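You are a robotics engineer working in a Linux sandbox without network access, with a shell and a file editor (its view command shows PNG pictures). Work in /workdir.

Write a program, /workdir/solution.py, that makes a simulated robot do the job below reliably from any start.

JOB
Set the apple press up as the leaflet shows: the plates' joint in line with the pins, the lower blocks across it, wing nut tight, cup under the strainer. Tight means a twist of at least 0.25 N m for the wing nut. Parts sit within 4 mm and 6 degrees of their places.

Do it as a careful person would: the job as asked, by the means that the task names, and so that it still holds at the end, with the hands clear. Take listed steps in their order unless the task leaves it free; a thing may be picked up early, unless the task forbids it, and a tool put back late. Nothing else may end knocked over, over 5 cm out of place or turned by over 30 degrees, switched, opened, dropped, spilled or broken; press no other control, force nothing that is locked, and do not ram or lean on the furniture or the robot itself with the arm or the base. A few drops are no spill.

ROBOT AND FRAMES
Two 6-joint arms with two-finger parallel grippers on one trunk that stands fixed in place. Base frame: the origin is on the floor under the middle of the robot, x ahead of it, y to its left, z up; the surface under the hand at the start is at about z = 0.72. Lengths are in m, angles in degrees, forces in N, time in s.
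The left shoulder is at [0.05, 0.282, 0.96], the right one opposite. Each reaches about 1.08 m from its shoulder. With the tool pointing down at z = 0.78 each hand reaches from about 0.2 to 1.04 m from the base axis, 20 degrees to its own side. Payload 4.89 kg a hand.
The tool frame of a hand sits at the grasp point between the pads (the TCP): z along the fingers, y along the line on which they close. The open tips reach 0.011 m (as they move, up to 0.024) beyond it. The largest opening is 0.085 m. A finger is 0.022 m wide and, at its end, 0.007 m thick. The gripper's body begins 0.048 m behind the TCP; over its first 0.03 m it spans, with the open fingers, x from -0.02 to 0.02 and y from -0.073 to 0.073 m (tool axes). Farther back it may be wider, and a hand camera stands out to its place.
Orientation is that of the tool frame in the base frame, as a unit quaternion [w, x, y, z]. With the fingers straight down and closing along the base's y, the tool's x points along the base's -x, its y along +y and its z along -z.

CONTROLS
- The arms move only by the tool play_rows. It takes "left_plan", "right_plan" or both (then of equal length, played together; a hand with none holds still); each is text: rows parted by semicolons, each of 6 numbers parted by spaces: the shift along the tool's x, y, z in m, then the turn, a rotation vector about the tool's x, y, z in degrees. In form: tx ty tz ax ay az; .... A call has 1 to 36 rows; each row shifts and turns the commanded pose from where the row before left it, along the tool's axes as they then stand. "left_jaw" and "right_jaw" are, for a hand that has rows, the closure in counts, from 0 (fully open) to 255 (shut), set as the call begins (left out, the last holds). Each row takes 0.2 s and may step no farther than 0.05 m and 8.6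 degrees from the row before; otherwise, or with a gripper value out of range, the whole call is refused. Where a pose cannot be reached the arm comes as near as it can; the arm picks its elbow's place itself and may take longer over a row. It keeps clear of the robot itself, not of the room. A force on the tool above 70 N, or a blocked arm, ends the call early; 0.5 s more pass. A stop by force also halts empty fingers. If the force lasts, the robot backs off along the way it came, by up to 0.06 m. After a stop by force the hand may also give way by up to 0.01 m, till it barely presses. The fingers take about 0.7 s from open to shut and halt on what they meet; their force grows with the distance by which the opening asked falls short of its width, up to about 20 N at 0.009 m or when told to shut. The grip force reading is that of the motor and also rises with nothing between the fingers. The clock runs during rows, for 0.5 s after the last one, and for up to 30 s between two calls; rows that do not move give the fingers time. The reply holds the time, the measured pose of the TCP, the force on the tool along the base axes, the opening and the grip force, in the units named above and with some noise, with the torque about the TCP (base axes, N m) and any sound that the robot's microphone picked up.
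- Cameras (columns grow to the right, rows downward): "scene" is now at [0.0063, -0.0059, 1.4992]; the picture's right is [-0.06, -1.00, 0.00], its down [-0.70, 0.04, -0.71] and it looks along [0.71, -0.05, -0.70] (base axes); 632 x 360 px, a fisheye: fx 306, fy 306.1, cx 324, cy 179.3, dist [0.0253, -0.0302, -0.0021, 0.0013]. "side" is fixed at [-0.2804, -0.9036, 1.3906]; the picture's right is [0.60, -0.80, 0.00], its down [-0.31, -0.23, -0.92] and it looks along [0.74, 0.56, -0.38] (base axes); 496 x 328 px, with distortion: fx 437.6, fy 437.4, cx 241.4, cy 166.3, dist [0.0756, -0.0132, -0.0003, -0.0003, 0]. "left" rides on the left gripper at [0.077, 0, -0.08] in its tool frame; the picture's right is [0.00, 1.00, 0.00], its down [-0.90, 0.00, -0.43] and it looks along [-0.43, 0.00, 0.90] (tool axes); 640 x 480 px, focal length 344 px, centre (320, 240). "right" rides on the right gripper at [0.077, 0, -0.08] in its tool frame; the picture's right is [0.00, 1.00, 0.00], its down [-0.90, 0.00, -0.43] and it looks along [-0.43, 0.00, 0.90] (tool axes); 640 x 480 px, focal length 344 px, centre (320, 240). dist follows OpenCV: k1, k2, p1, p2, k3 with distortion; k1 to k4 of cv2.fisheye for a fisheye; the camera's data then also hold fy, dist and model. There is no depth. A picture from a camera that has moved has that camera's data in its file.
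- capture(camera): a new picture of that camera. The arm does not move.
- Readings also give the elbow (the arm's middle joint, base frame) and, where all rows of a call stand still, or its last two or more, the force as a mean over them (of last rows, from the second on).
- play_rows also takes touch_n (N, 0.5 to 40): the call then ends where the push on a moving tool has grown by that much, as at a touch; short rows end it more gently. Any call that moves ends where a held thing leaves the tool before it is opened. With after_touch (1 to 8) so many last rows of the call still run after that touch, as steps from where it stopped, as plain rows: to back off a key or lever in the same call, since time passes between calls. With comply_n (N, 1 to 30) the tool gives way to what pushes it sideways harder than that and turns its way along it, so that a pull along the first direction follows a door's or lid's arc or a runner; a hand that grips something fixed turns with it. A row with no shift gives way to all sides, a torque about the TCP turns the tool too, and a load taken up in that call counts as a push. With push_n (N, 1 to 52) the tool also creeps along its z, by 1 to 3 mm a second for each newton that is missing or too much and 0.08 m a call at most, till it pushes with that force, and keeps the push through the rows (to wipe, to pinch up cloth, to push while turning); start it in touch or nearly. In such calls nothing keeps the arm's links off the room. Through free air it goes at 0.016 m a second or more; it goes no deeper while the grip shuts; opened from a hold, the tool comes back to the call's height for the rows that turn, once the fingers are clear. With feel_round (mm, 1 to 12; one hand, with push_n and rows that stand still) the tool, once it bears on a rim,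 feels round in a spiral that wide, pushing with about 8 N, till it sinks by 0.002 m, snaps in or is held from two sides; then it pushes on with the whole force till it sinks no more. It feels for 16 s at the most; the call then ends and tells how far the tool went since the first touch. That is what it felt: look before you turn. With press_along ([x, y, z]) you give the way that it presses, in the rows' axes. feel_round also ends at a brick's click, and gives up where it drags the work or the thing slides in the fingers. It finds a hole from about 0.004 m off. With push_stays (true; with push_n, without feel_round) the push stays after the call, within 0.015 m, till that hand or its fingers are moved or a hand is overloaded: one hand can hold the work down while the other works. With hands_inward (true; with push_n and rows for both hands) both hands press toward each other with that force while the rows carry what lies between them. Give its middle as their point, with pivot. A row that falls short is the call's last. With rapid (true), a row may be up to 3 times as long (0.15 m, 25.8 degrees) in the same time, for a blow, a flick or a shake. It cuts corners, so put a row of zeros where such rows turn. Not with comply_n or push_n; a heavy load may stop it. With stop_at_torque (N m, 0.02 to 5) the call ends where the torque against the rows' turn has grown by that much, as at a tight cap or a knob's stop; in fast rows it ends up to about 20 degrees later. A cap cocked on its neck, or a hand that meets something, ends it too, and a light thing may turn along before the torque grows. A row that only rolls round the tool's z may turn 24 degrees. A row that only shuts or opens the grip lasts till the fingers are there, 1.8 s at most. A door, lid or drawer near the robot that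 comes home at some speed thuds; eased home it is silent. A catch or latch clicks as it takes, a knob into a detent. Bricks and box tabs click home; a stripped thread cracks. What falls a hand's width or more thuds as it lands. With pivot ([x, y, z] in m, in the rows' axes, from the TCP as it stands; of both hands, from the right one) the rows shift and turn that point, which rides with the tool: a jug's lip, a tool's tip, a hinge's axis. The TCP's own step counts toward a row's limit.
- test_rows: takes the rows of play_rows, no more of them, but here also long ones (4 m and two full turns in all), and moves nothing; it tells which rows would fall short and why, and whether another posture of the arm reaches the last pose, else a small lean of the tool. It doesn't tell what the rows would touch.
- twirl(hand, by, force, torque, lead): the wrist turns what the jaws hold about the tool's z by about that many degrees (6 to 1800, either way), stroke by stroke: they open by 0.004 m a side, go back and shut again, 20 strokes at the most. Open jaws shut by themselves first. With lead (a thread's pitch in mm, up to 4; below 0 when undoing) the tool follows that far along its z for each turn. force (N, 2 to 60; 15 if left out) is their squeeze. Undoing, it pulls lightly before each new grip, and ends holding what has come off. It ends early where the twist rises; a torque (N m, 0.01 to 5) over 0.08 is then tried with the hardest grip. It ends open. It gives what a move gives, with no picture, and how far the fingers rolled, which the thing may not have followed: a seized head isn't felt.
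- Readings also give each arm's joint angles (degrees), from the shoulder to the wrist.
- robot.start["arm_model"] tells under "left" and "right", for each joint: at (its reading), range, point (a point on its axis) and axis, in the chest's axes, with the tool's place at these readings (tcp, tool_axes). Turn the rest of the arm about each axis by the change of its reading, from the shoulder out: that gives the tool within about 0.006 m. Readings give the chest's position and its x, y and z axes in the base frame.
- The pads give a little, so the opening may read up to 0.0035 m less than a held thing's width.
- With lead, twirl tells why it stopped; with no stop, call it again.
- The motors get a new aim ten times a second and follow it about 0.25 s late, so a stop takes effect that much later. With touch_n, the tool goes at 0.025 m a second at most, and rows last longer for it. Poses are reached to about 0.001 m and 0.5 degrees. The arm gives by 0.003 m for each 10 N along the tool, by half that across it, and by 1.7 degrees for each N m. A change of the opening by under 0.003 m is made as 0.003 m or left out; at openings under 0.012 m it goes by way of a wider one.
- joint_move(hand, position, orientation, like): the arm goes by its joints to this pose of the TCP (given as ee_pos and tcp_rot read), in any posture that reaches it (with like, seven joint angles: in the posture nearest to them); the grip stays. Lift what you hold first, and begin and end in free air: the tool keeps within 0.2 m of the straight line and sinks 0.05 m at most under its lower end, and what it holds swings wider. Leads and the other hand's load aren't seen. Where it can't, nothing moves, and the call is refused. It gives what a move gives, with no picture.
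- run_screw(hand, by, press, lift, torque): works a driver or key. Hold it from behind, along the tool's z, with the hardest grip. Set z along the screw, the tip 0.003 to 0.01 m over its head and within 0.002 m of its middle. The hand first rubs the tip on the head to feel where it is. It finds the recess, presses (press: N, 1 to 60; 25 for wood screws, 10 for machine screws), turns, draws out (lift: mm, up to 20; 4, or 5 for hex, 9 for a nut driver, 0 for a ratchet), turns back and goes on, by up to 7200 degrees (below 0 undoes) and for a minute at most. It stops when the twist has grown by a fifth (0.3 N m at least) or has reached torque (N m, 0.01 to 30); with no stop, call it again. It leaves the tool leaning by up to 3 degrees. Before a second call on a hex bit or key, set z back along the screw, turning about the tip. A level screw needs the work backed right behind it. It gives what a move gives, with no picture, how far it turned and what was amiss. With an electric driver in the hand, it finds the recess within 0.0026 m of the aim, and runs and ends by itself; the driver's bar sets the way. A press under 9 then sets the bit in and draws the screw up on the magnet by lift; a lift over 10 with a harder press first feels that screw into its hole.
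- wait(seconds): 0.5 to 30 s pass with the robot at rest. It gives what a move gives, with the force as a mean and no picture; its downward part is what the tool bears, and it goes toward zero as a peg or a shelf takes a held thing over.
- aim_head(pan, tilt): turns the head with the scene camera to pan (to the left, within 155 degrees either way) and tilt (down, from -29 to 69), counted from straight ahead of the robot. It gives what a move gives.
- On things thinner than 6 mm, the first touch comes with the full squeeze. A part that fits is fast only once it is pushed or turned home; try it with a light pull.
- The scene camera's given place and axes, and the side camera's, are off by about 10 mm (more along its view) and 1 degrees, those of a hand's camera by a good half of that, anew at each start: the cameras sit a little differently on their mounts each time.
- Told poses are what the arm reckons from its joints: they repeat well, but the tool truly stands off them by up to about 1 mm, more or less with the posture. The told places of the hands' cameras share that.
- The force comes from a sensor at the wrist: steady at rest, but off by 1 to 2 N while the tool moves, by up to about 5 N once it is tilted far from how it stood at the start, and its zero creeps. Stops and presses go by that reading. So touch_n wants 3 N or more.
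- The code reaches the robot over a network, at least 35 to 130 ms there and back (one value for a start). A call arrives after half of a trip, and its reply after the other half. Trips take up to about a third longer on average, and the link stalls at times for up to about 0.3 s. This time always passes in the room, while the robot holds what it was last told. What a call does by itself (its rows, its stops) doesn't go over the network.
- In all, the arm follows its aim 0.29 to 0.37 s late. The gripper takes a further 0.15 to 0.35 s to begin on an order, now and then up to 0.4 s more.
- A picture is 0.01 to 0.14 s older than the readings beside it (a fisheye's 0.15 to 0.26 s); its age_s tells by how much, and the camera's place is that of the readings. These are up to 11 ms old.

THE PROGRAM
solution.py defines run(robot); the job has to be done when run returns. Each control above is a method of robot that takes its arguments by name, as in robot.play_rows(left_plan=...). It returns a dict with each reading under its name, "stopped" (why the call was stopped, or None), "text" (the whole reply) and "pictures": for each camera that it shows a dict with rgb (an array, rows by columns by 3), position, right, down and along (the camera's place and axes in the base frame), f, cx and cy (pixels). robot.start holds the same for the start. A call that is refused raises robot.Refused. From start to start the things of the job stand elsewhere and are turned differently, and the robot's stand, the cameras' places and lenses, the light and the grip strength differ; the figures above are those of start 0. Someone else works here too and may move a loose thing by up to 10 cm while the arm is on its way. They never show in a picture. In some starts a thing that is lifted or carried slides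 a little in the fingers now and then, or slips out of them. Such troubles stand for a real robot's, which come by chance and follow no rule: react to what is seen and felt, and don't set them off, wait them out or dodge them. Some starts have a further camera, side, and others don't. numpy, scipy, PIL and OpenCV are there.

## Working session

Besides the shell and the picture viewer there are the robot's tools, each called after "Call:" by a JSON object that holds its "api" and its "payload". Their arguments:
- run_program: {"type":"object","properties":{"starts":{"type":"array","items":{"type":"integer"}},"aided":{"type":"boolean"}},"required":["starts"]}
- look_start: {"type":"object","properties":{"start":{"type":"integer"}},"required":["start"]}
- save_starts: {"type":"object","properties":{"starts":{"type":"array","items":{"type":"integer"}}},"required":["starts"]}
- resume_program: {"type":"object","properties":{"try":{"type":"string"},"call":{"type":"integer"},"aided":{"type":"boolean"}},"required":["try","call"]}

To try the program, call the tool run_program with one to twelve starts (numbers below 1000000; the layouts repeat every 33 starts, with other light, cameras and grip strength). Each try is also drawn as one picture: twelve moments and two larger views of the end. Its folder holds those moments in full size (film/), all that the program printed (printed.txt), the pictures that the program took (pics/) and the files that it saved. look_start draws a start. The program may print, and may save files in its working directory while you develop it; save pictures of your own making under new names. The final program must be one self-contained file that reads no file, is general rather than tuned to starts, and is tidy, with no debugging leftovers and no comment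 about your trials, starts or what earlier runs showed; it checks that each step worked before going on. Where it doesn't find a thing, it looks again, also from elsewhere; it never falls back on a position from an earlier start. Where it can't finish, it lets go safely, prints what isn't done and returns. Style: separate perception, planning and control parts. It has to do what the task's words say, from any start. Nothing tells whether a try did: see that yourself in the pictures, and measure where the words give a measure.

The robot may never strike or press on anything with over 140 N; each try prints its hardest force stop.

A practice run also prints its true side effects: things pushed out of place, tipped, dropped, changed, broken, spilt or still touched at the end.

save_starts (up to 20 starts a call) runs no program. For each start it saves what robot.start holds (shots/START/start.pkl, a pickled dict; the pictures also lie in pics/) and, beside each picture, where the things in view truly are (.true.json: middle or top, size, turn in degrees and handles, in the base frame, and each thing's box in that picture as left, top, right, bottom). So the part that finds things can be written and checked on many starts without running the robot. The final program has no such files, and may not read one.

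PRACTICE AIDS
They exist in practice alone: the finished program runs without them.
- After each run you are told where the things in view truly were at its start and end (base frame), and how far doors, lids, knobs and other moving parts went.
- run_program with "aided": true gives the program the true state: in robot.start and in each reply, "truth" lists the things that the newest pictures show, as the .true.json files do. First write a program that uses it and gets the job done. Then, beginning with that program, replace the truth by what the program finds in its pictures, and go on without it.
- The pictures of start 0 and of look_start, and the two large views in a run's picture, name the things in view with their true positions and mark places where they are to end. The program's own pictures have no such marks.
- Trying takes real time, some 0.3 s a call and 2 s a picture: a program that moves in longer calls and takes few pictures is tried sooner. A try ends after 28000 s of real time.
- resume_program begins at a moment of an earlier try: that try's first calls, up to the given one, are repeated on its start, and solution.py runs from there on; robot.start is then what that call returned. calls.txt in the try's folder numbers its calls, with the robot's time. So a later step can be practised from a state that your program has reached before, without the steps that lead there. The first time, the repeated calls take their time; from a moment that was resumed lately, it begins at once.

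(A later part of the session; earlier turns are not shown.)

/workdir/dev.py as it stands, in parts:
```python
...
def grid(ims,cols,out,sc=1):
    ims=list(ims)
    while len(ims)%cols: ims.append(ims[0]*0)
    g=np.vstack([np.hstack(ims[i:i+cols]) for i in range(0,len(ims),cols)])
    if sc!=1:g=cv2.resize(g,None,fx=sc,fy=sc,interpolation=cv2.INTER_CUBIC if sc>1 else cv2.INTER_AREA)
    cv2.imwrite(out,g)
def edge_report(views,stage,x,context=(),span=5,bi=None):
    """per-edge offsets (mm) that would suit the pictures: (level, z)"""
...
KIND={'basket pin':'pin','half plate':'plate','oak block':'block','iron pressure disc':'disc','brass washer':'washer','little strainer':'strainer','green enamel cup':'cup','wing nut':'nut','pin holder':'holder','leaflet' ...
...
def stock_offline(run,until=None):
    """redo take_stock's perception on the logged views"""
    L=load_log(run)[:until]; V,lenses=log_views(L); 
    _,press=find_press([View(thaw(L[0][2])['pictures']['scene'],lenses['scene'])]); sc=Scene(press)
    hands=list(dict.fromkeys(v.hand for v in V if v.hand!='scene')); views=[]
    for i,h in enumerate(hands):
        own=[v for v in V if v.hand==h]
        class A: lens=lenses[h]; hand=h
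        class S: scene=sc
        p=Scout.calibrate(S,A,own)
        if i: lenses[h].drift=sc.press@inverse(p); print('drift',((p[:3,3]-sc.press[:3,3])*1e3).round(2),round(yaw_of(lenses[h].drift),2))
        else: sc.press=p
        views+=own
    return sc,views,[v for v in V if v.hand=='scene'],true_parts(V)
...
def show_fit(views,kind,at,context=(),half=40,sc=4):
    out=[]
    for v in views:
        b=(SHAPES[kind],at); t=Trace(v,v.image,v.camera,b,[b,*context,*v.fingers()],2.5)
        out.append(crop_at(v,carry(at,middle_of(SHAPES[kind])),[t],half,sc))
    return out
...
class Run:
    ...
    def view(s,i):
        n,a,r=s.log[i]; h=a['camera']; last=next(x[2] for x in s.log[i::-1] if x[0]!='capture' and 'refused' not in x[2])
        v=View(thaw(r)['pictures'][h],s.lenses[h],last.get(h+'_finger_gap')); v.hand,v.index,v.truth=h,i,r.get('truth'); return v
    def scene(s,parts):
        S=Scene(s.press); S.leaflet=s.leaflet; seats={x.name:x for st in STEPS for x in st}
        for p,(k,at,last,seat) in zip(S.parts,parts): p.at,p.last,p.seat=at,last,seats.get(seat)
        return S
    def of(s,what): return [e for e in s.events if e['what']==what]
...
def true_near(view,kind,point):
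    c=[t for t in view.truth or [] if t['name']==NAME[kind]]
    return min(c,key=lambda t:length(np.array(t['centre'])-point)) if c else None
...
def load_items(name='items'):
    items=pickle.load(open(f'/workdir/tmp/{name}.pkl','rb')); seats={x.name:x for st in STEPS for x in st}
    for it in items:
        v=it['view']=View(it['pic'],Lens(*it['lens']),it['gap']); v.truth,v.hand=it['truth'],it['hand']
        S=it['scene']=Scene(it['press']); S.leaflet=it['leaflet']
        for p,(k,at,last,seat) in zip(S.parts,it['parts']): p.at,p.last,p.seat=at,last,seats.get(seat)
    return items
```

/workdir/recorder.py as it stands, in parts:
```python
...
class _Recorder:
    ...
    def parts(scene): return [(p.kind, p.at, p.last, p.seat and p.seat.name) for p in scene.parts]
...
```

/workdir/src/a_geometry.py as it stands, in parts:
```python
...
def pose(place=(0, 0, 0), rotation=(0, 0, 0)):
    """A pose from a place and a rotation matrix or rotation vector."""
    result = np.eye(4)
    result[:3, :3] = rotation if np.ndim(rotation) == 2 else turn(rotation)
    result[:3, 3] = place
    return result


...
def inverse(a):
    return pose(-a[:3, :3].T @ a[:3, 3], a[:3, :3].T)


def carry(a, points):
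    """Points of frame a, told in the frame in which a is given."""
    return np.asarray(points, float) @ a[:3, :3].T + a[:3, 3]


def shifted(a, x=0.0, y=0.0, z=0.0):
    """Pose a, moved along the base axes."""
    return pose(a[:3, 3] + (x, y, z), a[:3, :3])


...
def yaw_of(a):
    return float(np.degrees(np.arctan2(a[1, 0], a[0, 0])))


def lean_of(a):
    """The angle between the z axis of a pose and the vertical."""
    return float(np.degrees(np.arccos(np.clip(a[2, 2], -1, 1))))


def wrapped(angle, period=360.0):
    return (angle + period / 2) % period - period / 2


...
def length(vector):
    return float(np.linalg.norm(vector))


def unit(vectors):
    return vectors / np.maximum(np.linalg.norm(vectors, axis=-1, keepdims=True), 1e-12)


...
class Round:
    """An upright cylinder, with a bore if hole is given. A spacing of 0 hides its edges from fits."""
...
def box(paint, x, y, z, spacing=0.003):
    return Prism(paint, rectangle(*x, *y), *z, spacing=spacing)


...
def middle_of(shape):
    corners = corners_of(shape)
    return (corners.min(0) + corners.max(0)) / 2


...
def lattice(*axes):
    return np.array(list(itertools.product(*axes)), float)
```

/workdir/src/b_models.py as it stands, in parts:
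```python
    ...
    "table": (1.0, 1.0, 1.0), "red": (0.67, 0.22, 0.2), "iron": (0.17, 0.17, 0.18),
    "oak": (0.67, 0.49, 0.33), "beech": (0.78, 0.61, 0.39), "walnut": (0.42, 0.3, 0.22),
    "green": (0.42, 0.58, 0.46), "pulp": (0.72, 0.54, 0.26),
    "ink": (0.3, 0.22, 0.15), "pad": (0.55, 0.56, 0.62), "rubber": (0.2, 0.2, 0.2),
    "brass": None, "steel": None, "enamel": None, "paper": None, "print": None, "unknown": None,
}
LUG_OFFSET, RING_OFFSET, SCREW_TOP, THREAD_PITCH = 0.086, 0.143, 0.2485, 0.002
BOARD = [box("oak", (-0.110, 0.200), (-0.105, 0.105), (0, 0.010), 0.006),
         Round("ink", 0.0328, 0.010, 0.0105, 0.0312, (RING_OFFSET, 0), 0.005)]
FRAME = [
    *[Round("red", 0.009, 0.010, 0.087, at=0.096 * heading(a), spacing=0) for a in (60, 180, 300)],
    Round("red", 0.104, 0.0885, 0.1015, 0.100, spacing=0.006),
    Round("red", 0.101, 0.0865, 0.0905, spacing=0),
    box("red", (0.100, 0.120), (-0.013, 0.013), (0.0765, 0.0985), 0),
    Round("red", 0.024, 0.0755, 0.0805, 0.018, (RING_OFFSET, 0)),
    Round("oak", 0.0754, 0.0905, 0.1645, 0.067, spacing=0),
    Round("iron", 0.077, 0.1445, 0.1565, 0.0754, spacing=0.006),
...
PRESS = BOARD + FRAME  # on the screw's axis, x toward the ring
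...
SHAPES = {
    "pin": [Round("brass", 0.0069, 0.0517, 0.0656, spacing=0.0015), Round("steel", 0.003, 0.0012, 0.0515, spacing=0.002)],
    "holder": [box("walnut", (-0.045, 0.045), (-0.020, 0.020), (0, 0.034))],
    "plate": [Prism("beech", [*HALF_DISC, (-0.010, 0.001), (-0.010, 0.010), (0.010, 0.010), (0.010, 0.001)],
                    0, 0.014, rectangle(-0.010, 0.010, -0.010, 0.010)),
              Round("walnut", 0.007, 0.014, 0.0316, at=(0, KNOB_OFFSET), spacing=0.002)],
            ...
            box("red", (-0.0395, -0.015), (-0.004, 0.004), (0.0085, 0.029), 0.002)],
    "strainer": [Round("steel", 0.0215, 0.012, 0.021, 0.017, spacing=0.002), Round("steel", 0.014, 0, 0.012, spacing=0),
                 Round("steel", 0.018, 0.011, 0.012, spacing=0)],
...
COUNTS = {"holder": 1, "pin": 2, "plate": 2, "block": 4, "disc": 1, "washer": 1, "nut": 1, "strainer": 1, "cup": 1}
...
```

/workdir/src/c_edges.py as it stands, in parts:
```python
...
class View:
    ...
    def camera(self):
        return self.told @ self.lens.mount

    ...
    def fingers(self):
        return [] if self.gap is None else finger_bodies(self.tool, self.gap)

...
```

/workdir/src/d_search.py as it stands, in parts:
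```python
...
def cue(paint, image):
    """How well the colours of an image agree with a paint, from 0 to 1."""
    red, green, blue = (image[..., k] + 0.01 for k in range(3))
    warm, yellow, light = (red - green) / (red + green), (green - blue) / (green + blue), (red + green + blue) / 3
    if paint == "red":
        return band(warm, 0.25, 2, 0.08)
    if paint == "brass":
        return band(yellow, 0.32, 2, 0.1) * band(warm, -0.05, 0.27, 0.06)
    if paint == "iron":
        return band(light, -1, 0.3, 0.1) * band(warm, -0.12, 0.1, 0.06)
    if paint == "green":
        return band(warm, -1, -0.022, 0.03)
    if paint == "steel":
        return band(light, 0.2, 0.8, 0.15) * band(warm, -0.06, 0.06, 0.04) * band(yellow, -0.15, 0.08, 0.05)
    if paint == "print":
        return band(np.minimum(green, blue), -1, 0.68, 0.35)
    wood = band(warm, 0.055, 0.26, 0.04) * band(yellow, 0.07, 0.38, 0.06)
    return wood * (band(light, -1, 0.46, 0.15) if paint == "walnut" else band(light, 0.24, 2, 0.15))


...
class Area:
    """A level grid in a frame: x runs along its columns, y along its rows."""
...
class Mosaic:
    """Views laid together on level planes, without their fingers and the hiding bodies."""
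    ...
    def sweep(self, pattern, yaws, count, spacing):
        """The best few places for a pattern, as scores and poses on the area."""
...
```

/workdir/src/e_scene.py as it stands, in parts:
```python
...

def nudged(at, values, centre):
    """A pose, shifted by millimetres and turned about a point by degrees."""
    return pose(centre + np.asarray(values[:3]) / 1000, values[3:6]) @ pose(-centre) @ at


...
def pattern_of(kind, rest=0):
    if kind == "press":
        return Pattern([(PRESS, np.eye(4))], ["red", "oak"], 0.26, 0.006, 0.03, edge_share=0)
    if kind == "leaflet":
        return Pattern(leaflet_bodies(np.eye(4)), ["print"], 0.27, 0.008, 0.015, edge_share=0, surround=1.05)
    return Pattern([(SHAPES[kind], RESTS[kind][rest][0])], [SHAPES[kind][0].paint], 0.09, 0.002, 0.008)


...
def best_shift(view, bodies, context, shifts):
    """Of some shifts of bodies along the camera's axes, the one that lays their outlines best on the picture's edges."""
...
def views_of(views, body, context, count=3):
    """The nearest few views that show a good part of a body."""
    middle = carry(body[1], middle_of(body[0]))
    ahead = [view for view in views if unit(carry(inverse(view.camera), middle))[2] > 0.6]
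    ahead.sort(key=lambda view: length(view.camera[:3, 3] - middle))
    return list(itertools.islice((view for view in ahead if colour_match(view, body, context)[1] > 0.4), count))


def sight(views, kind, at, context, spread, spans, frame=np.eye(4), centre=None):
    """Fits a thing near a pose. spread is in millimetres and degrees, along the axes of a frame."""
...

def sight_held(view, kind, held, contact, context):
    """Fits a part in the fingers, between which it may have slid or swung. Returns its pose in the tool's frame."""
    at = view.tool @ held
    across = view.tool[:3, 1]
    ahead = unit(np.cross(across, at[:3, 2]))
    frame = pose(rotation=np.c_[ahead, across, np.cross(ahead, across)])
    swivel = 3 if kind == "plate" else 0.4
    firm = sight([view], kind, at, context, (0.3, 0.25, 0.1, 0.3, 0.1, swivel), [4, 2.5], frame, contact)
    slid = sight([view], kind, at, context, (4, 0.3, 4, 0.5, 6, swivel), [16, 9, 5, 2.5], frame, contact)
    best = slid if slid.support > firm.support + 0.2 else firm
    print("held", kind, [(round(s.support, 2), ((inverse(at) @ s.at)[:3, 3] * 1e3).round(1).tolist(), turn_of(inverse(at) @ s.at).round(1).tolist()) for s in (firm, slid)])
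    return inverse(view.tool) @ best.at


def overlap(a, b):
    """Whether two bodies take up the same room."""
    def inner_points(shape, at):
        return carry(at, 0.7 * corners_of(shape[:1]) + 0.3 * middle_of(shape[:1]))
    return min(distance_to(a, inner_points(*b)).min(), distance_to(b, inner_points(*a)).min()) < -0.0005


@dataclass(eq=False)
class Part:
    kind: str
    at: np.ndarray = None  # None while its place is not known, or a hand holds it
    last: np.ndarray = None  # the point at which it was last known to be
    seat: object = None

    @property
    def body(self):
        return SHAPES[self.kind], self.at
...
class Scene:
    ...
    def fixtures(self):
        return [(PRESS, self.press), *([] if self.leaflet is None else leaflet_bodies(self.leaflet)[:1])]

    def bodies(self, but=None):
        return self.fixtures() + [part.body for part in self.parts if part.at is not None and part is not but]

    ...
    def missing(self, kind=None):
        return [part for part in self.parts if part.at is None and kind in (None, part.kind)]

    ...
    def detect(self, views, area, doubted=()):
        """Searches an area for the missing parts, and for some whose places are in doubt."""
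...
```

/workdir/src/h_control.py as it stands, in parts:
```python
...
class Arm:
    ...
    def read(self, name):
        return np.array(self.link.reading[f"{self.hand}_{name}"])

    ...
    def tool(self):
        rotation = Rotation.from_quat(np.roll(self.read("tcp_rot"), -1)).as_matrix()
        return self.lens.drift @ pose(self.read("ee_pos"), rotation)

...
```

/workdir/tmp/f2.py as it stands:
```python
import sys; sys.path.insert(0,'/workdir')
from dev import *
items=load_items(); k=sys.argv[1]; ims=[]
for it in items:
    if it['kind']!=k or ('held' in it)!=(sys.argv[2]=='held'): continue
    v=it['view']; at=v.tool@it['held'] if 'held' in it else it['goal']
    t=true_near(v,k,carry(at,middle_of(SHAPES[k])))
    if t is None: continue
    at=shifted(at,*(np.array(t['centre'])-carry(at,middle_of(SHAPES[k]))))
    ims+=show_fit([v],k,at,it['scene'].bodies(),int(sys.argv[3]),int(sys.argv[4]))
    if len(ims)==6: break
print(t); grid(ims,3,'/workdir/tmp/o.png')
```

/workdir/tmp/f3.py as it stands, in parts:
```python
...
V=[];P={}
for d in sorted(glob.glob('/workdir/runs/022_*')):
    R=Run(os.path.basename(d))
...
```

View /workdir/tmp/o.png

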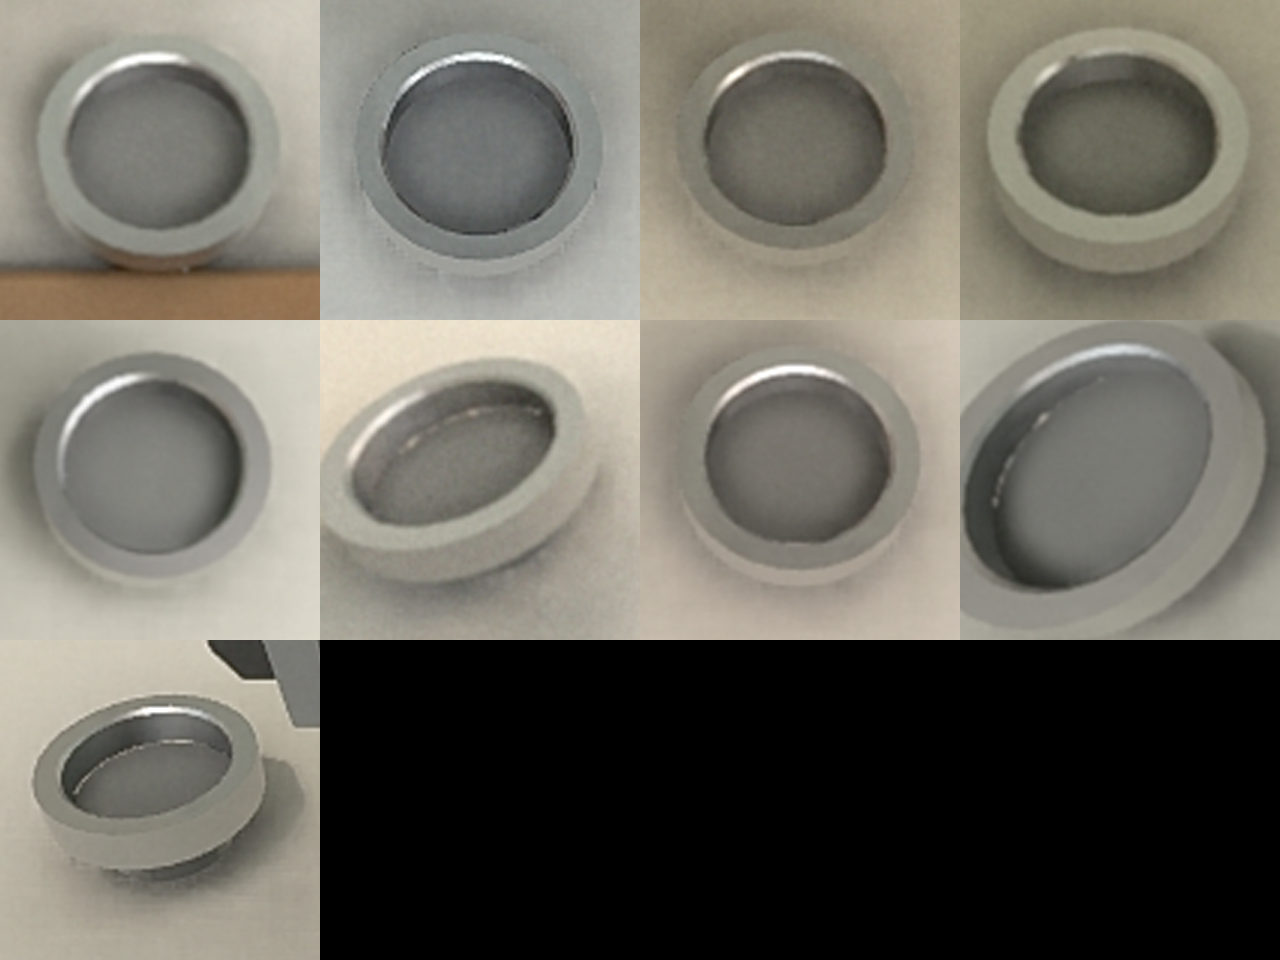

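```bash
cd /workdir; cat tmp/d1.py; python - <<'E'
import re
s=open('src/b_models.py').read()
a=s.index('    "strainer": ['); b=s.index('}\nCOUNTS')
s=s[:a]+'''    "strainer": [Round("mesh", 0.0165, 0.0205, 0.0214, spacing=0.002),
                 Round("steel", 0.0215, 0.0128, 0.0216, 0.0165, spacing=0.003),
                 Round("steel", 0.0135, 0.0008, 0.0205, spacing=0.004)],
    "cup": [Round("green", 0.0273, 0.0479, 0.0488, 0.0256, spacing=0.002),
            Round("enamel", 0.0266, 0.02, 0.0479, 0.0256, spacing=0),
            Round("enamel", 0.0251, 0.0028, 0.02, 0.0245), Round("enamel", 0.0235, 0, 0.003, spacing=0)],
'''+s[b:]
s=s.replace('"brass": None, "steel": None, "enamel"','"brass": None, "steel": None, "mesh": None, "enamel"')
open('src/b_models.py','w').write(s)
s=open('src/d_search.py').read()
s=s.replace('if paint == "steel":','if paint == "mesh":')
open('src/d_search.py','w').write(s)
E
python tmp/f1.py | grep "cup\|strainer"
```

```text
import sys; sys.path.insert(0,'/workdir')
from dev import *
import dev
for run in sys.argv[1:]:
    sc,views,ov,truth=stock_offline(run); print(run,sc.press[:3,3].round(4),round(yaw_of(sc.press),2))
    a=find_leaflet(ov,sc.press); b=find_leaflet(views,sc.press); sc.leaflet=max(a,b,key=lambda f:f[0])[1]
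    print('leaflet',round(a[0],2),err_of('leaflet',a[1],truth),round(b[0],2),err_of('leaflet',b[1],truth))
    old=dev.sight; rec=[]
    def s2(views,kind,*a,**k):
        r=old(views,kind,*a,**k); rec.append((kind,r,len(views))); return r
    dev.sight=s2; t=time.time(); sc.detect(views,Area(sc.press,WORK_LOW,WORK_HIGH,.002)); dev.sight=old
    print('time',time.time()-t,'missing',[p.kind for p in sc.missing()])
    for k,r,n in rec:
        e=err_of(k,r.at,truth); ok=e is not None and length(e[:2])<6
        if ok or r.score>.2: print(' ',k,'T' if ok else 'F',n,round(r.support,2),round(r.colour,2),round(r.score,2),e.round(1) if e is not None else None,'*' if any(p.at is r.at for p in sc.parts) else '')
cup      nom   12 med [ 1.08 -0.2   0.15  0.    0.    0.12] sd [1.01 0.47 0.56 0.   0.   0.42]
cup      firm  12 med [ 1.09 -0.15  0.23  0.    0.48  0.17] sd [0.82 0.48 0.51 0.   0.05 0.44]
cup      mid   12 med [ 0.95 -0.12  0.54  0.    0.52  0.28] sd [0.85 0.36 0.58 0.   0.07 0.56]
cup      mid2  12 med [ 1.   -0.09  0.4   0.    0.53  0.43] sd [0.81 0.45 0.6  0.   0.07 0.76]
cup      slid  12 med [ 0.51 -0.03  0.11  0.    0.51  1.92] sd [0.77 0.44 0.37 0.   0.04 0.75]
strainer nom   9 med [-0.13 -0.09  1.17  0.    0.   -0.43] sd [0.66 0.85 0.69 0.   0.   0.49]
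strainer firm  9 med [-0.87 -0.23  1.07  0.    0.49 -0.45] sd [0.49 0.85 0.69 0.   0.07 0.5 ]
strainer mid   9 med [ 0.01 -0.08 -0.73  0.    0.59 -0.37] sd [0.35 0.85 0.4  0.   0.05 0.47]
strainer mid2  9 med [ 0.14 -0.08 -0.95  0.    0.59 -0.05] sd [0.33 0.85 0.37 0.   0.06 0.57]
strainer slid  9 med [ 0.25 -0.08 -1.19  0.    0.59  0.56] sd [0.36 0.84 0.37 0.   0.06 0.74]
```

```bash
cd /workdir; python - <<'E'
s=open('src/b_models.py').read()
a=s.index('    "strainer": ['); b=s.index('}\nCOUNTS')
s=s[:a]+'''    "strainer": [Round("mesh", 0.0165, 0.02, 0.0208, spacing=0.002), Round("steel", 0.0215, 0.0122, 0.021, 0.0165),
                 Round("steel", 0.0135, 0, 0.02, spacing=0.004)],
    "cup": [Round("green", 0.0273, 0.0474, 0.0483, 0.0256, spacing=0.002),
            Round("enamel", 0.0266, 0.02, 0.0474, 0.0256, spacing=0),
            Round("enamel", 0.0251, 0.0023, 0.02, 0.0245), Round("enamel", 0.0235, 0, 0.003, spacing=0)],
'''+s[b:]
open('src/b_models.py','w').write(s)
E
cat > tmp/g1.py <<'E'
"""redo all detect events of some runs; report misses, false finds, errors"""
import sys; sys.path.insert(0,'/workdir')
from dev import *
import dev,os,collections,multiprocessing as mp
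cv2.setNumThreads(1)
KINDS=sys.argv[2].split(',') if len(sys.argv)>2 else list(COUNTS)
def tpose(t):
    return KIND[t['name']],np.array(t['centre']),t
def work(run):
    R=Run(run); out=[]; best={}
    old=dev.sight
    for e in R.of('detect'):
        S=R.scene(e['parts']); V=[R.view(i) for i in e['views']]
        A=Area(np.eye(4),(0,0),(1,1),1); A.frame,A.size,A.cell=e['area']
        todo=[S.parts[i] for i in e['doubted']]+S.missing()
        if not any(p.kind in KINDS for p in todo): continue
        before={id(p):p.at for p in todo}; rec=[]
        def s2(views,kind,*a,**k):
            r=old(views,kind,*a,**k); rec.append(r); return r
        dev.sight=s2; S.detect(V,A,[S.parts[i] for i in e['doubted']]); dev.sight=old
        T=[t for v in V for t in v.truth or [] if t['name'] in KIND]
        for p in todo:
            if p.kind not in KINDS: continue
            c=[t for t in T if KIND[t['name']]==p.kind]
            ref=carry(p.at,middle_of(SHAPES[p.kind])) if p.at is not None else None if before[id(p)] is None else carry(before[id(p)],middle_of(SHAPES[p.kind]))
            err=min(((np.array(t['centre'])-ref)*1e3 for t in c),key=length,default=None) if ref is not None else None
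            s=next((r for r in rec if r.at is p.at),None)
            out.append((run,e['call'],p.kind,len(V),p.at is not None,before[id(p)] is not None,err,s and s.support,s and s.colour))
    return out
if __name__=='__main__':
    runs=[os.path.basename(d) for p in sys.argv[1].split(',') for d in sorted(glob.glob(f'/workdir/runs/{p}*'))]
    with mp.Pool(2) as P: res=sum(P.map(work,runs,1),[])
    for k in KINDS:
        for near in (0,1):
            r=[x for x in res if x[2]==k and x[4] and (x[3]==1)==near and x[6] is not None]
            if r: print(k,'near' if near else 'far ',len(r),'err rms',np.sqrt(np.mean([x[6]**2 for x in r if length(x[6])<10],0)).round(2),'support',np.percentile([x[7] for x in r],[0,10,50]).round(2),'colour',np.percentile([x[8] for x in r],[0,10,50]).round(2))
    for x in res:
        if x[4] and (x[6] is None or length(x[6][:2])>3): print('OFF',x[0],x[1],x[2],x[3],None if x[6] is None else x[6].round(1),round(x[7],2),round(x[8],2))
        if not x[4] and (x[3]>1 or (x[5] and x[6] is not None and length(x[6])<10)): print('MISS',x[0],x[1],x[2],x[3],None if x[6] is None else x[6].round(1))
E
time python tmp/g1.py 022 2>&1 | cut -c1-200 | tail -60
```

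```text
disc near 16 err rms [0.83 0.97 0.53] support [0.8  0.82 0.88] colour [0.97 0.97 0.98]
washer far  15 err rms [0.5  0.74 0.95] support [0.71 0.77 0.82] colour [0.62 0.67 0.68]
washer near 20 err rms [0.44 0.8  0.77] support [0.66 0.67 0.71] colour [0.8  0.8  0.85]
nut far  12 err rms [0.78 0.71 0.37] support [0.64 0.65 0.7 ] colour [0.77 0.8  0.86]
nut near 15 err rms [0.8  0.78 0.54] support [0.45 0.51 0.56] colour [0.8  0.81 0.88]
strainer far  19 err rms [0.45 0.5  0.83] support [0.62 0.7  0.77] colour [0.96 0.98 1.  ]
strainer near 27 err rms [0.9  1.16 0.86] support [0.33 0.62 0.71] colour [0.85 0.93 0.96]
cup far  14 err rms [0.73 0.81 1.05] support [0.59 0.6  0.63] colour [0.98 0.99 1.  ]
cup near 17 err rms [0.74 0.73 0.58] support [0.4  0.46 0.53] colour [0.97 0.99 1.  ]
MISS 022_start0 194 cup 1 [-0.1 -2.  -0.3]
MISS 022_start12 362 washer 5 None
MISS 022_start12 404 washer 10 None
MISS 022_start12 426 washer 5 None
MISS 022_start12 472 washer 10 None
MISS 022_start12 495 washer 5 None
MISS 022_start12 527 washer 10 None
MISS 022_start12 546 washer 5 None
MISS 022_start12 583 washer 10 None
MISS 022_start12 605 washer 5 None
MISS 022_start12 647 washer 10 None
MISS 022_start12 664 washer 5 None
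MISS 022_start12 701 washer 10 None
MISS 022_start18 206 plate 2 None
MISS 022_start18 221 plate 5 None
MISS 022_start18 262 plate 10 None
MISS 022_start18 270 plate 2 None
MISS 022_start18 285 plate 5 None
MISS 022_start18 319 plate 10 None
MISS 022_start18 326 plate 2 None
MISS 022_start18 341 plate 5 None
MISS 022_start18 377 plate 9 None
MISS 022_start18 386 plate 2 None
MISS 022_start18 401 plate 5 None
MISS 022_start18 437 plate 9 None
MISS 022_start18 452 plate 4 None
MISS 022_start18 468 plate 5 None
MISS 022_start18 500 plate 10 None
MISS 022_start18 515 plate 4 None
MISS 022_start18 533 plate 5 None
MISS 022_start18 572 plate 9 None
MISS 022_start2 395 strainer 1 [-3.3 -4.  -1.2]
OFF 022_start2 405 strainer 1 [-2.9 -5.2 -1.2] 0.33 0.99
MISS 022_start22 457 cup 2 None
MISS 022_start22 466 cup 3 None
MISS 022_start22 486 cup 5 None
MISS 022_start22 492 cup 2 None
MISS 022_start22 504 cup 4 None
MISS 022_start22 530 cup 7 None
MISS 022_start22 539 cup 2 None
MISS 022_start22 553 cup 4 None
MISS 022_start22 585 cup 8 None
MISS 022_start22 596 cup 2 None
MISS 022_start22 608 cup 4 None
MISS 022_start22 632 cup 7 None
MISS 022_start22 640 cup 2 None
MISS 022_start22 654 cup 4 None
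MISS 022_start22 685 cup 8 None
MISS 022_start22 692 cup 2 None
MISS 022_start22 705 cup 4 None
MISS 022_start22 728 cup 7 None
real	2m23.834s
user	4m37.972s
sys	0m0.915s
```

```bash
cd /workdir; cat > tmp/g2.py <<'E'
import sys; sys.path.insert(0,'/workdir')
from dev import *
import dev
ims=[]
for run,call,k in [x.split(':') for x in sys.argv[1:]]:
    R=Run(run); e=[e for e in R.of('detect') if e['call']==int(call)][0]
    S=R.scene(e['parts']); V=[R.view(i) for i in e['views']]
    A=Area(np.eye(4),(0,0),(1,1),1); A.frame,A.size,A.cell=e['area']
    old=dev.sight
    def s2(views,kind,at,ctx,*a,**kw):
        r=old(views,kind,at,ctx,*a,**kw)
        if kind==k:
            t=true_near(views[0],k,r.at[:3,3]); print(k,'seed',(at[:3,3]*1e3).round(1),'fit',(r.at[:3,3]*1e3).round(1),round(r.support,2),round(r.colour,2),'true',t and t['centre'])
            if len(ims)%2==0 or 1: ims.extend(show_fit(views[:1],k,r.at,ctx,80,2))
        return r
    dev.sight=s2; S.detect(V,A,[S.parts[i] for i in e['doubted']]); dev.sight=old
    print([(round(s,2),(a[:2,3]*1e3).round()) for s,a in Mosaic(V,A,S.fixtures()).sweep(pattern_of(k),[0],4,.02)])
grid(ims[:12],4,'/workdir/tmp/o.png')
E
python tmp/g2.py 022_start2:395:strainer 022_start0:194:cup 2>&1 | tail -20
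```

```text
strainer seed [ 720.3 -488.   720.7] fit [ 719.8 -486.8  720.7] 0.32 0.98 true [0.717, -0.492, 0.73]
strainer seed [ 710.3 -488.   720.8] fit [ 712.1 -489.7  720.7] 0.32 0.98 true [0.717, -0.492, 0.73]
strainer seed [ 762.3 -480.   720.8] fit [ 766.1 -477.4  720.8] 0.03 0.93 true [0.717, -0.492, 0.73]
strainer seed [ 688.3 -678.   720.8] fit [ 686.3 -685.7  720.8] 0.21 0.99 true [0.717, -0.492, 0.73]
strainer seed [ 774.3 -434.   720.8] fit [ 776.3 -441.9  720.8] 0.02 1.0 true [0.717, -0.492, 0.73]
[(0.45, array([ 710., -488.])), (0.28, array([ 762., -480.])), (0.28, array([ 688., -678.])), (0.28, array([ 774., -434.]))]
cup seed [ 580.7 -183.5  720.5] fit [ 576.7 -185.5  720.4] 0.1 0.34 true [0.612, -0.146, 0.744]
[(0.19, array([ 581., -184.])), (0.15, array([ 561., -148.])), (0.13, array([ 557., -200.])), (0.13, array([ 551., -178.]))]
```

View /workdir/tmp/o.png

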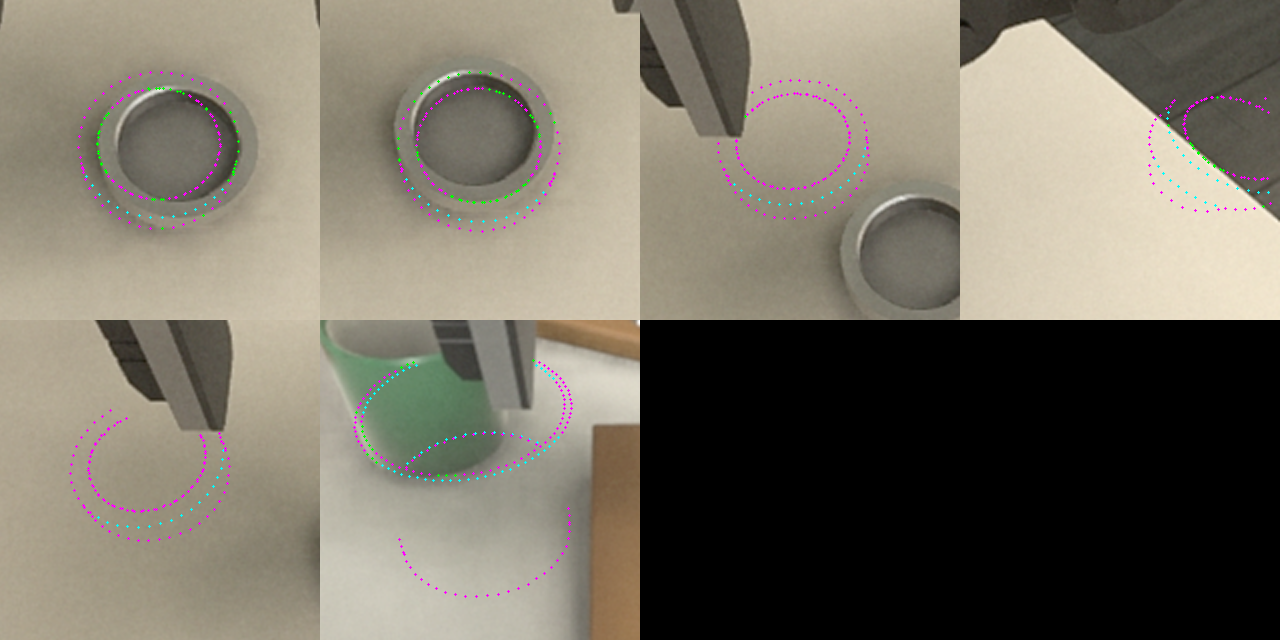

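```bash
cd /workdir; python - <<'E'
s=open('src/b_models.py').read()
s=s.replace('''"oak": (0.67, 0.49, 0.33), "beech"''','''"oak": (0.67, 0.49, 0.33), "stave": (0.67, 0.49, 0.33), "beech"''')
s=s.replace('BOARD = [box("oak"','BOARD = [box("stave"').replace('Round("oak", 0.0754','Round("stave", 0.0754')
open('src/b_models.py','w').write(s)
s=open('src/e_scene.py').read()
s=s.replace('["red", "oak"]','["red", "stave"]')
a=s.index('def sight_held'); b=s.index('def overlap')
s=s[:a]+'''def sight_held(view, kind, held, contact, context):
    """Fits a part in the fingers, between which it may have slid or swung."""
    at, across = view.tool @ held, view.tool[:3, 1]
    ahead = unit(np.cross(across, at[:3, 2]))
    frame = pose(rotation=np.c_[ahead, across, np.cross(ahead, across)])
    swivel = 3 if kind == "plate" else 0.4
    firm = sight([view], kind, at, context, (0.7, 0.25, 1, 0.3, 0.6, swivel), [7, 4, 2.5], frame, contact)
    starts = [frame @ nudged(inverse(frame) @ at, (x, 0, z, 0, swing, 0), carry(inverse(frame) @ at, contact))
              for x, z, swing in SLIDES]
    slid = max((sight([view], kind, start, context, (4, 0.3, 4, 0.5, 6, swivel), [16, 9, 5, 2.5], frame, contact)
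                for start in starts), key=lambda seen: seen.support)
    return slid if slid.support > firm.support + (0.03 if kind in ("plate", "block") else 0.12) else firm


def sight_resting(views, kind, at, context, may_lean=False):
    """Fits a part that rests near a pose."""
    shifts = lattice(*[np.arange(-0.009, 0.0091, 0.001)] * 2, [0])
    axes = views[0].camera[:3, :3]
    shift = axes @ best_shift(views[0], [(SHAPES[kind], at)], [*context, *views[0].fingers()], shifts @ axes)
    level = max((sight(views, kind, start, context, (6, 6, 0.4, 0.2, 0.2, 8), [9, 5, 2.5])
                 for start in [at, shifted(at, *shift)][:1 + (length(shift) > 0.002)]), key=lambda seen: seen.support)
    if not may_lean:
        return level
    centre = carry(level.at, middle_of(SHAPES[kind]))
    leaning = max((sight(views, kind, nudged(level.at, (0, 0, *lean, 0), centre), context, (4, 4, 5, 8, 8, 6), [14, 8, 4, 2.5])
                   for lean in LEANS), key=lambda seen: seen.support)
    return leaning if leaning.support > level.support + 0.12 else level


'''+s[b:]
s=s.replace('''

def nudged(''','''SLIDES = [(0, 0, 0), (0, -5, 0), (4, 0, 0), (-4, 0, 0), (0, 0, 5), (0, 0, -5), (0, 0, 14), (0, 0, -14)]  # mm, mm, degrees
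LEANS = [(0, 0, 0), (5, 12, 0), (5, -12, 0), (5, 0, 12), (5, 0, -12)]  # mm up, degrees, degrees


def nudged(''',1)
open('src/e_scene.py','w').write(s)
E
cat > tmp/f6.py <<'E'
"""new in-hand and after-release estimators against truth"""
import sys; sys.path.insert(0,'/workdir')
from dev import *
import collections,multiprocessing as mp
cv2.setNumThreads(1)
items=load_items(sys.argv[1] if len(sys.argv)>1 else 'items')
def work(i):
    it=items[i]; v,k=it['view'],it['kind']; ctx=it['scene'].bodies(); t0=time.time()
    if 'held' in it: s=sight_held(v,k,it['held'],it['contact'],ctx); ref=v.tool@it['held']
    else: s=sight_resting([v],k,it['goal'],ctx,True); ref=it['goal']
    c=carry(s.at,middle_of(SHAPES[k])); t=true_near(v,k,c)
    if t is None or length(np.array(t['centre'])-c)>.03: return None
    across=v.tool[:3,1]; ahead=unit(np.cross(across,(0,0,1))); fr=np.c_[ahead,across,(0,0,1)]
    d=fr.T@(c-np.array(t['centre']))*1e3; off=inverse(ref)@s.at
    return ('held' if 'held' in it else 'goal',k),(*d,wrapped(yaw_of(s.at)-t['yaw'],180) if k in('plate','block') else 0,lean_of(s.at)-t['tilt']%90,s.support,s.colour,length(off[:2,3])*1e3,time.time()-t0),it['run'],it['index']
if __name__=='__main__':
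    with mp.Pool(2) as P: res=[r for r in P.map(work,range(len(items))) if r]
    for key in sorted({r[0] for r in res}):
        a=np.array([r[1] for r in res if r[0]==key]); print(*key,len(a),'med',np.median(a[:,:5],0).round(1),'sd',a[:,:5].std(0).round(1),'sup',np.percentile(a[:,5],[0,50]).round(2),'col',a[:,6].min().round(2),'off',np.percentile(a[:,7],[50,100]).round(1),'t',a[:,8].mean().round(1))
    for r in res:
        if np.abs(r[1][:3]).max()>2.3 or abs(r[1][3])>1.5 or abs(r[1][4])>2.5: print(*r[0],r[2][4:],r[3],np.round(r[1][:8],1))
E
time python tmp/f6.py
```

```text
goal block 40 med [-0.8  0.   0.5  0.1  0. ] sd [0.8 0.6 0.4 0.3 0. ] sup [0.36 0.61] col 0.72 off [0.7 2. ] t 0.4
goal cup 8 med [ 5.6 -0.1 -1.1  0.   0.1] sd [1.1 0.6 0.3 0.  0. ] sup [0.31 0.43] col 0.8 off [4.9 7.4] t 0.5
goal disc 10 med [0.  0.1 0.2 0.  0.1] sd [0.5 0.8 0.4 0.  0. ] sup [0.68 0.73] col 0.94 off [0.9 1.2] t 0.4
goal nut 9 med [-1.   0.3  1.4  0.   0. ] sd [0.7 0.6 0.4 0.  0. ] sup [0.53 0.61] col 0.89 off [1.2 1.9] t 0.5
goal pin 23 med [-0.8  0.2  1.1  0.   0.1] sd [2.2 0.8 1.7 0.  4. ] sup [0.54 0.74] col 0.76 off [ 1.  13.9] t 0.4
goal plate 24 med [-0.4  0.4 -0.  -0.   0. ] sd [0.7 0.7 0.5 0.2 0. ] sup [0.66 0.82] col 0.81 off [1.  2.7] t 0.4
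goal strainer 9 med [-0.5 -0.6  0.4  0.   0. ] sd [0.4 0.8 0.3 0.  0. ] sup [0.66 0.74] col 0.87 off [0.8 1.2] t 0.4
goal washer 9 med [ 3.2  0.3  0.6  0.  15.5] sd [2.1 0.6 1.6 0.  7.9] sup [0.54 0.7 ] col 0.79 off [1.8 4.1] t 0.4
held block 43 med [-0.4  0.3  0.7 -0.   0.3] sd [0.9 0.6 0.4 0.3 0.7] sup [0.4  0.53] col 0.52 off [0.3 2.6] t 0.5
held cup 12 med [0.6 0.  0.6 0.  0.4] sd [0.8 0.4 0.5 0.  0.9] sup [0.42 0.52] col 0.89 off [0.6 1.4] t 0.6
held disc 10 med [0.1 0.5 0.3 0.  0.2] sd [0.6 0.6 0.6 0.  0.2] sup [0.59 0.72] col 0.97 off [0.3 0.9] t 0.6
held nut 9 med [-0.1  0.4 -0.1  0.   0.2] sd [0.7 0.7 0.2 0.  0.4] sup [0.45 0.48] col 0.72 off [0.2 0.9] t 0.6
held pin 23 med [-0.7  0.6  0.4  0.  -0.1] sd [0.9 0.7 0.8 0.  0.4] sup [0.53 0.68] col 0.79 off [0.8 1.7] t 0.5
held plate 29 med [ 0.2  0.3 -0.3  0.2  0.4] sd [0.7 0.6 0.7 0.3 0.3] sup [0.48 0.68] col 0.73 off [0.6 1.9] t 0.6
held strainer 9 med [ 0.1 -0.1 -0.9  0.  -0.4] sd [0.3 0.9 0.4 0.  0.5] sup [0.51 0.59] col 0.43 off [0.6 1. ] t 0.6
held washer 13 med [0.2 0.5 0.2 0.  0.3] sd [0.6 0.5 0.5 0.  0.6] sup [0.53 0.72] col 0.84 off [0.3 0.6] t 0.5
goal pin start0 98 [-2.5  0.5  0.9  0.   0.   0.7  0.8  0.7]
goal washer start0 316 [ 1.4  0.3  1.3  0.  18.3  0.7  0.8  0.3]
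goal cup start0 407 [ 5.7  0.7 -1.2  0.   0.1  0.3  0.8  5.5]
goal washer start11 345 [ 3.2  0.3 -0.7  0.  16.5  0.8  0.9  1.9]
goal cup start11 438 [ 4.3  0.6 -1.3  0.   0.1  0.5  0.9  4.2]
goal washer start2 307 [ 3.5 -0.7  0.6  0.  17.2  0.7  0.8  1.8]
goal cup start2 419 [ 5.5 -0.4 -1.1  0.   0.   0.4  0.9  4. ]
held block start20 245 [-2.5  0.1  0.   0.  -0.9  0.5  0.8  0.1]
goal pin start20 75 [ 2.8 -1.   4.2  0.   9.8  0.8  0.9 10.1]
goal pin start20 102 [ 6.9 -0.6  4.8  0.  11.9  0.9  0.9 12.3]
goal cup start20 402 [ 6.7  0.9 -1.1  0.   0.1  0.4  0.8  6.3]
held block start22 216 [-2.1  0.9  1.2 -0.   2.9  0.6  0.8  2.6]
goal pin start22 76 [ 4.9 -0.9  7.8  0.  14.   0.8  0.9 13.9]
goal washer start24 352 [ 6.1 -0.3 -3.7  0.  15.2  0.8  0.9  4.1]
goal cup start24 445 [ 7.8  0.1 -1.9  0.   0.1  0.3  0.8  7.4]
goal cup start28 430 [ 7.  -0.2 -1.1  0.   0.1  0.4  0.9  6.6]
goal washer start29 307 [ 3.5 -0.7  0.6  0.  17.2  0.7  0.8  1.8]
goal cup start29 419 [ 5.5 -0.4 -1.1  0.   0.   0.4  0.9  4. ]
goal washer start9 368 [ 4.8 -0.1 -1.8  0.  15.5  0.7  0.9  3.6]
goal cup start9 470 [ 4.9 -0.7 -0.8  0.   0.1  0.5  0.9  3.4]
real	1m7.318s
user	2m4.006s
sys	0m8.068s
```

```bash
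cd /workdir; python tmp/f2.py cup goal 110 2
```

```text
{'name': 'green enamel cup', 'centre': [0.788, -0.198, 0.756], 'size': [0.056, 0.055, 0.048], 'yaw': -172.0, 'tilt': 0, 'foot_top_z': [0.732, 0.78]}
```

View /workdir/tmp/o.png

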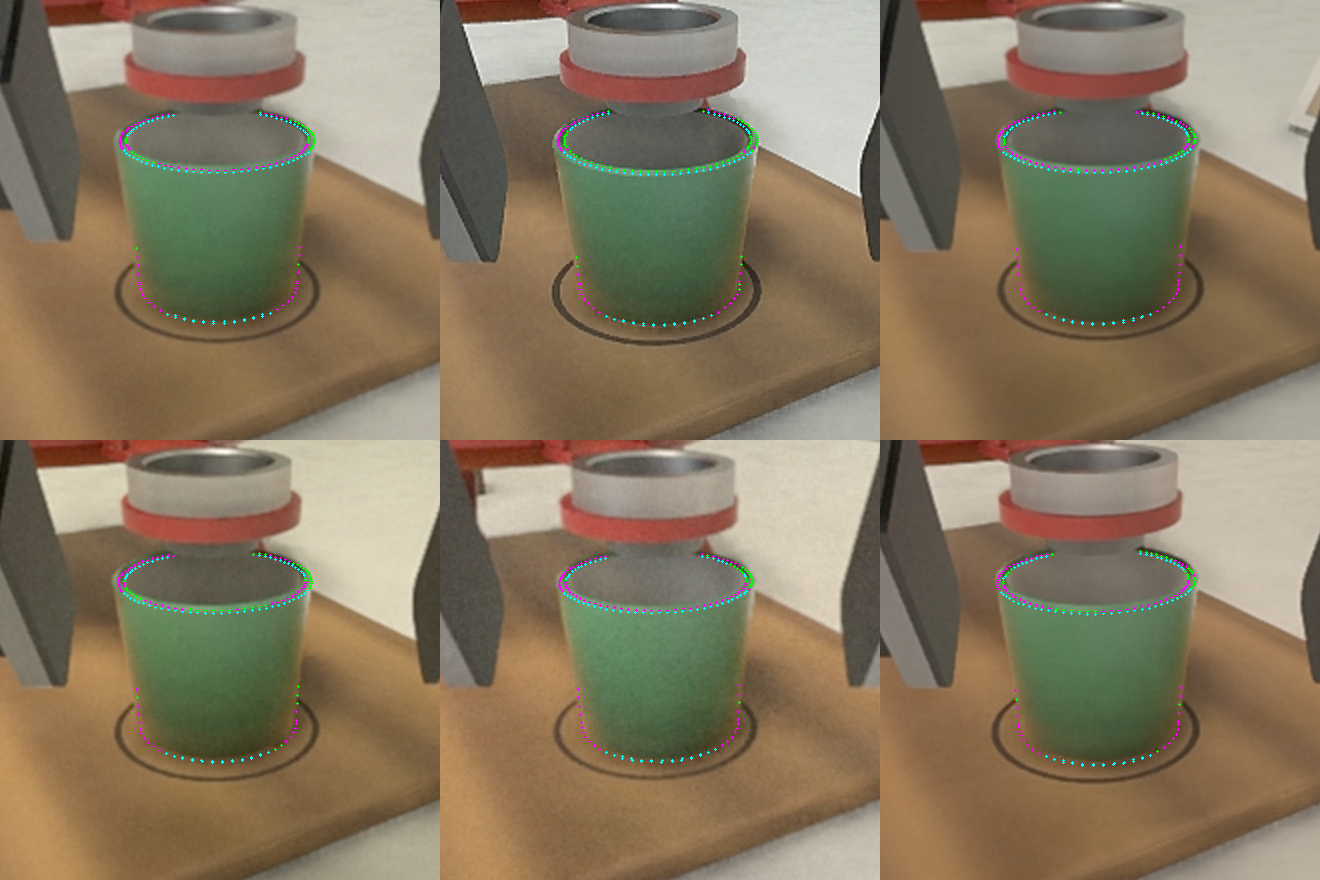

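```bash
cd /workdir; cat > tmp/f7.py <<'E'
import sys; sys.path.insert(0,'/workdir')
from dev import *
import os
V=[];P={}
for d in sorted(glob.glob('/workdir/runs/022_*')):
    R=Run(os.path.basename(d)); e=R.of('take_stock')[0]
    own=[R.view(i) for i,(n,a,r) in enumerate(R.log[:e['end']+1]) if n=='capture' and a['camera']!='scene']
    own=views_of(own,(FRAME,R.press),[],6)
    own+=[R.view(x['end']) for x in R.of('leave') if 'end' in x and x['kind'] in('pin',)]
    for v in own: P[id(v)]=R.press; V.append(v)
edge_report(V,lambda x,v:(v.camera,[(PRESS,P[id(v)])]),None,span=4)
E
python tmp/f7.py | grep -v "^1[3-6]" | cut -c1-110; grep -h "\] \(left\|right\) " runs/022*/debug.txt | awk '{printf "%.2f ", $5}'
```

```text
0 [  45. -105.    0.] n 1239 d [0.09 0.65] sd [0.05 0.38] sup 0.84
0 [  45. -105.   10.] n 3051 d [ 0.33 -1.85] sd [0.03 0.15] sup 0.74
0 [ 200. -105.    5.] vert n 51 d [-0.32  0.44] sd [0.59 0.21] sup 0.83
0 [ 45. 105.   0.] n 52 d [ 0.15 -0.01] sd [0.43 1.41] sup 0.21
0 [ 45. 105.  10.] n 1775 d [ 0.14 -0.96] sd [0.12 0.28] sup 0.65
0 [-110.    0.    0.] n 540 d [-0.71  3.07] sd [0.15 0.68] sup 0.29
0 [-110.    0.   10.] n 1440 d [ 0.16 -1.58] sd [0.05 0.2 ] sup 0.5
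0 [-110.  105.    5.] vert n 30 d [ 1.07 -1.05] sd [0.55 0.74] sup 0.58
0 [-110. -105.    5.] vert n 64 d [0.85 0.77] sd [0.3  0.29] sup 0.86
0 [200.  -0.  10.] n 2293 d [ 0.49 -1.39] sd [0.07 0.15] sup 0.88
1 r=31.2 z=10.5 n 1647 d [-0.86  0.04] sd [0.04 0.13] sup 0.77
1 r=32.8 z=10.5 n 1751 d [0.18 0.2 ] sd [0.03 0.13] sup 0.77
5 flank n 201 d [-0.05 -0.  ] sd [0.07 1.41] sup 0.62
5 r=100.0 z=101.5 n 6086 d [-0.08 -0.34] sd [0.02 0.08] sup 0.38
5 r=104.0 z=101.5 n 6793 d [ 0.03 -0.39] sd [0.02 0.07] sup 0.64
5 r=104.0 z=88.5 n 1683 d [-0.54  5.97] sd [0.05 0.36] sup 0.38
8 flank n 212 d [-0.26  0.  ] sd [0.09 1.41] sup 0.6
8 r=18.0 z=75.5 n 1547 d [-0.14  0.32] sd [0.07 0.18] sup 0.6
8 r=18.0 z=80.5 n 2680 d [-0.41 -3.9 ] sd [0.03 0.1 ] sup 0.46
8 r=24.0 z=75.5 n 1105 d [-0.44 -1.57] sd [0.06 0.22] sup 0.63
8 r=24.0 z=80.5 n 3140 d [-0.09 -1.36] sd [0.03 0.09] sup 0.59
10 flank n 261 d [0.09 0.  ] sd [0.09 1.41] sup 0.27
10 r=75.4 z=144.5 n 22 d [-0.1  0. ] sd [0.23 1.41] sup 0.63
10 r=75.4 z=156.5 n 1993 d [0.02 0.01] sd [0.03 0.11] sup 0.58
10 r=77.0 z=144.5 n 1941 d [-0.07 -0.24] sd [0.05 0.14] sup 0.39
10 r=77.0 z=156.5 n 3288 d [-0.63  2.16] sd [0.03 0.11] sup 0.25
11 flank n 235 d [0.1 0. ] sd [0.1  1.41] sup 0.29
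11 r=75.4 z=117.5 n 1562 d [ 0.07 -0.  ] sd [0.05 0.16] sup 0.53
11 r=77.0 z=105.5 n 1904 d [-0.19 -0.48] sd [0.05 0.19] sup 0.4
11 r=77.0 z=117.5 n 2047 d [-0.44  2.74] sd [0.06 0.2 ] sup 0.22
17 flank n 394 d [-0.88 -0.  ] sd [0.13 1.41] sup 0.11
17 r=4.0 z=105.5 n 162 d [-1.74 -1.42] sd [0.42 0.93] sup 0.1
17 r=4.0 z=117.5 n 563 d [-0.52 -1.76] sd [0.1  0.32] sup 0.12
17 r=7.3 z=105.5 n 477 d [-0.85 -2.  ] sd [0.15 0.56] sup 0.14
17 r=7.3 z=117.5 n 831 d [0.43 0.25] sd [0.09 0.25] sup 0.09
18 flank n 763 d [-0.16  0.  ] sd [0.05 1.41] sup 0.38
18 r=4.0 z=144.5 n 302 d [ 0.37 -0.11] sd [0.22 0.63] sup 0.25
18 r=4.0 z=156.5 n 1254 d [-0.52 -1.89] sd [0.07 0.17] sup 0.17
18 r=7.3 z=144.5 n 653 d [-0.31 -1.31] sd [0.1  0.34] sup 0.2
18 r=7.3 z=156.5 n 1734 d [ 0.09 -0.57] sd [0.04 0.1 ] sup 0.36
0.62 0.73 0.76 0.67 0.67 0.67 0.69 0.57 0.68 0.63 0.64 0.64 0.72 0.62 0.59 0.73 0.70 0.66 0.69 0.70 0.64 0.68 0.73 0.59 
```

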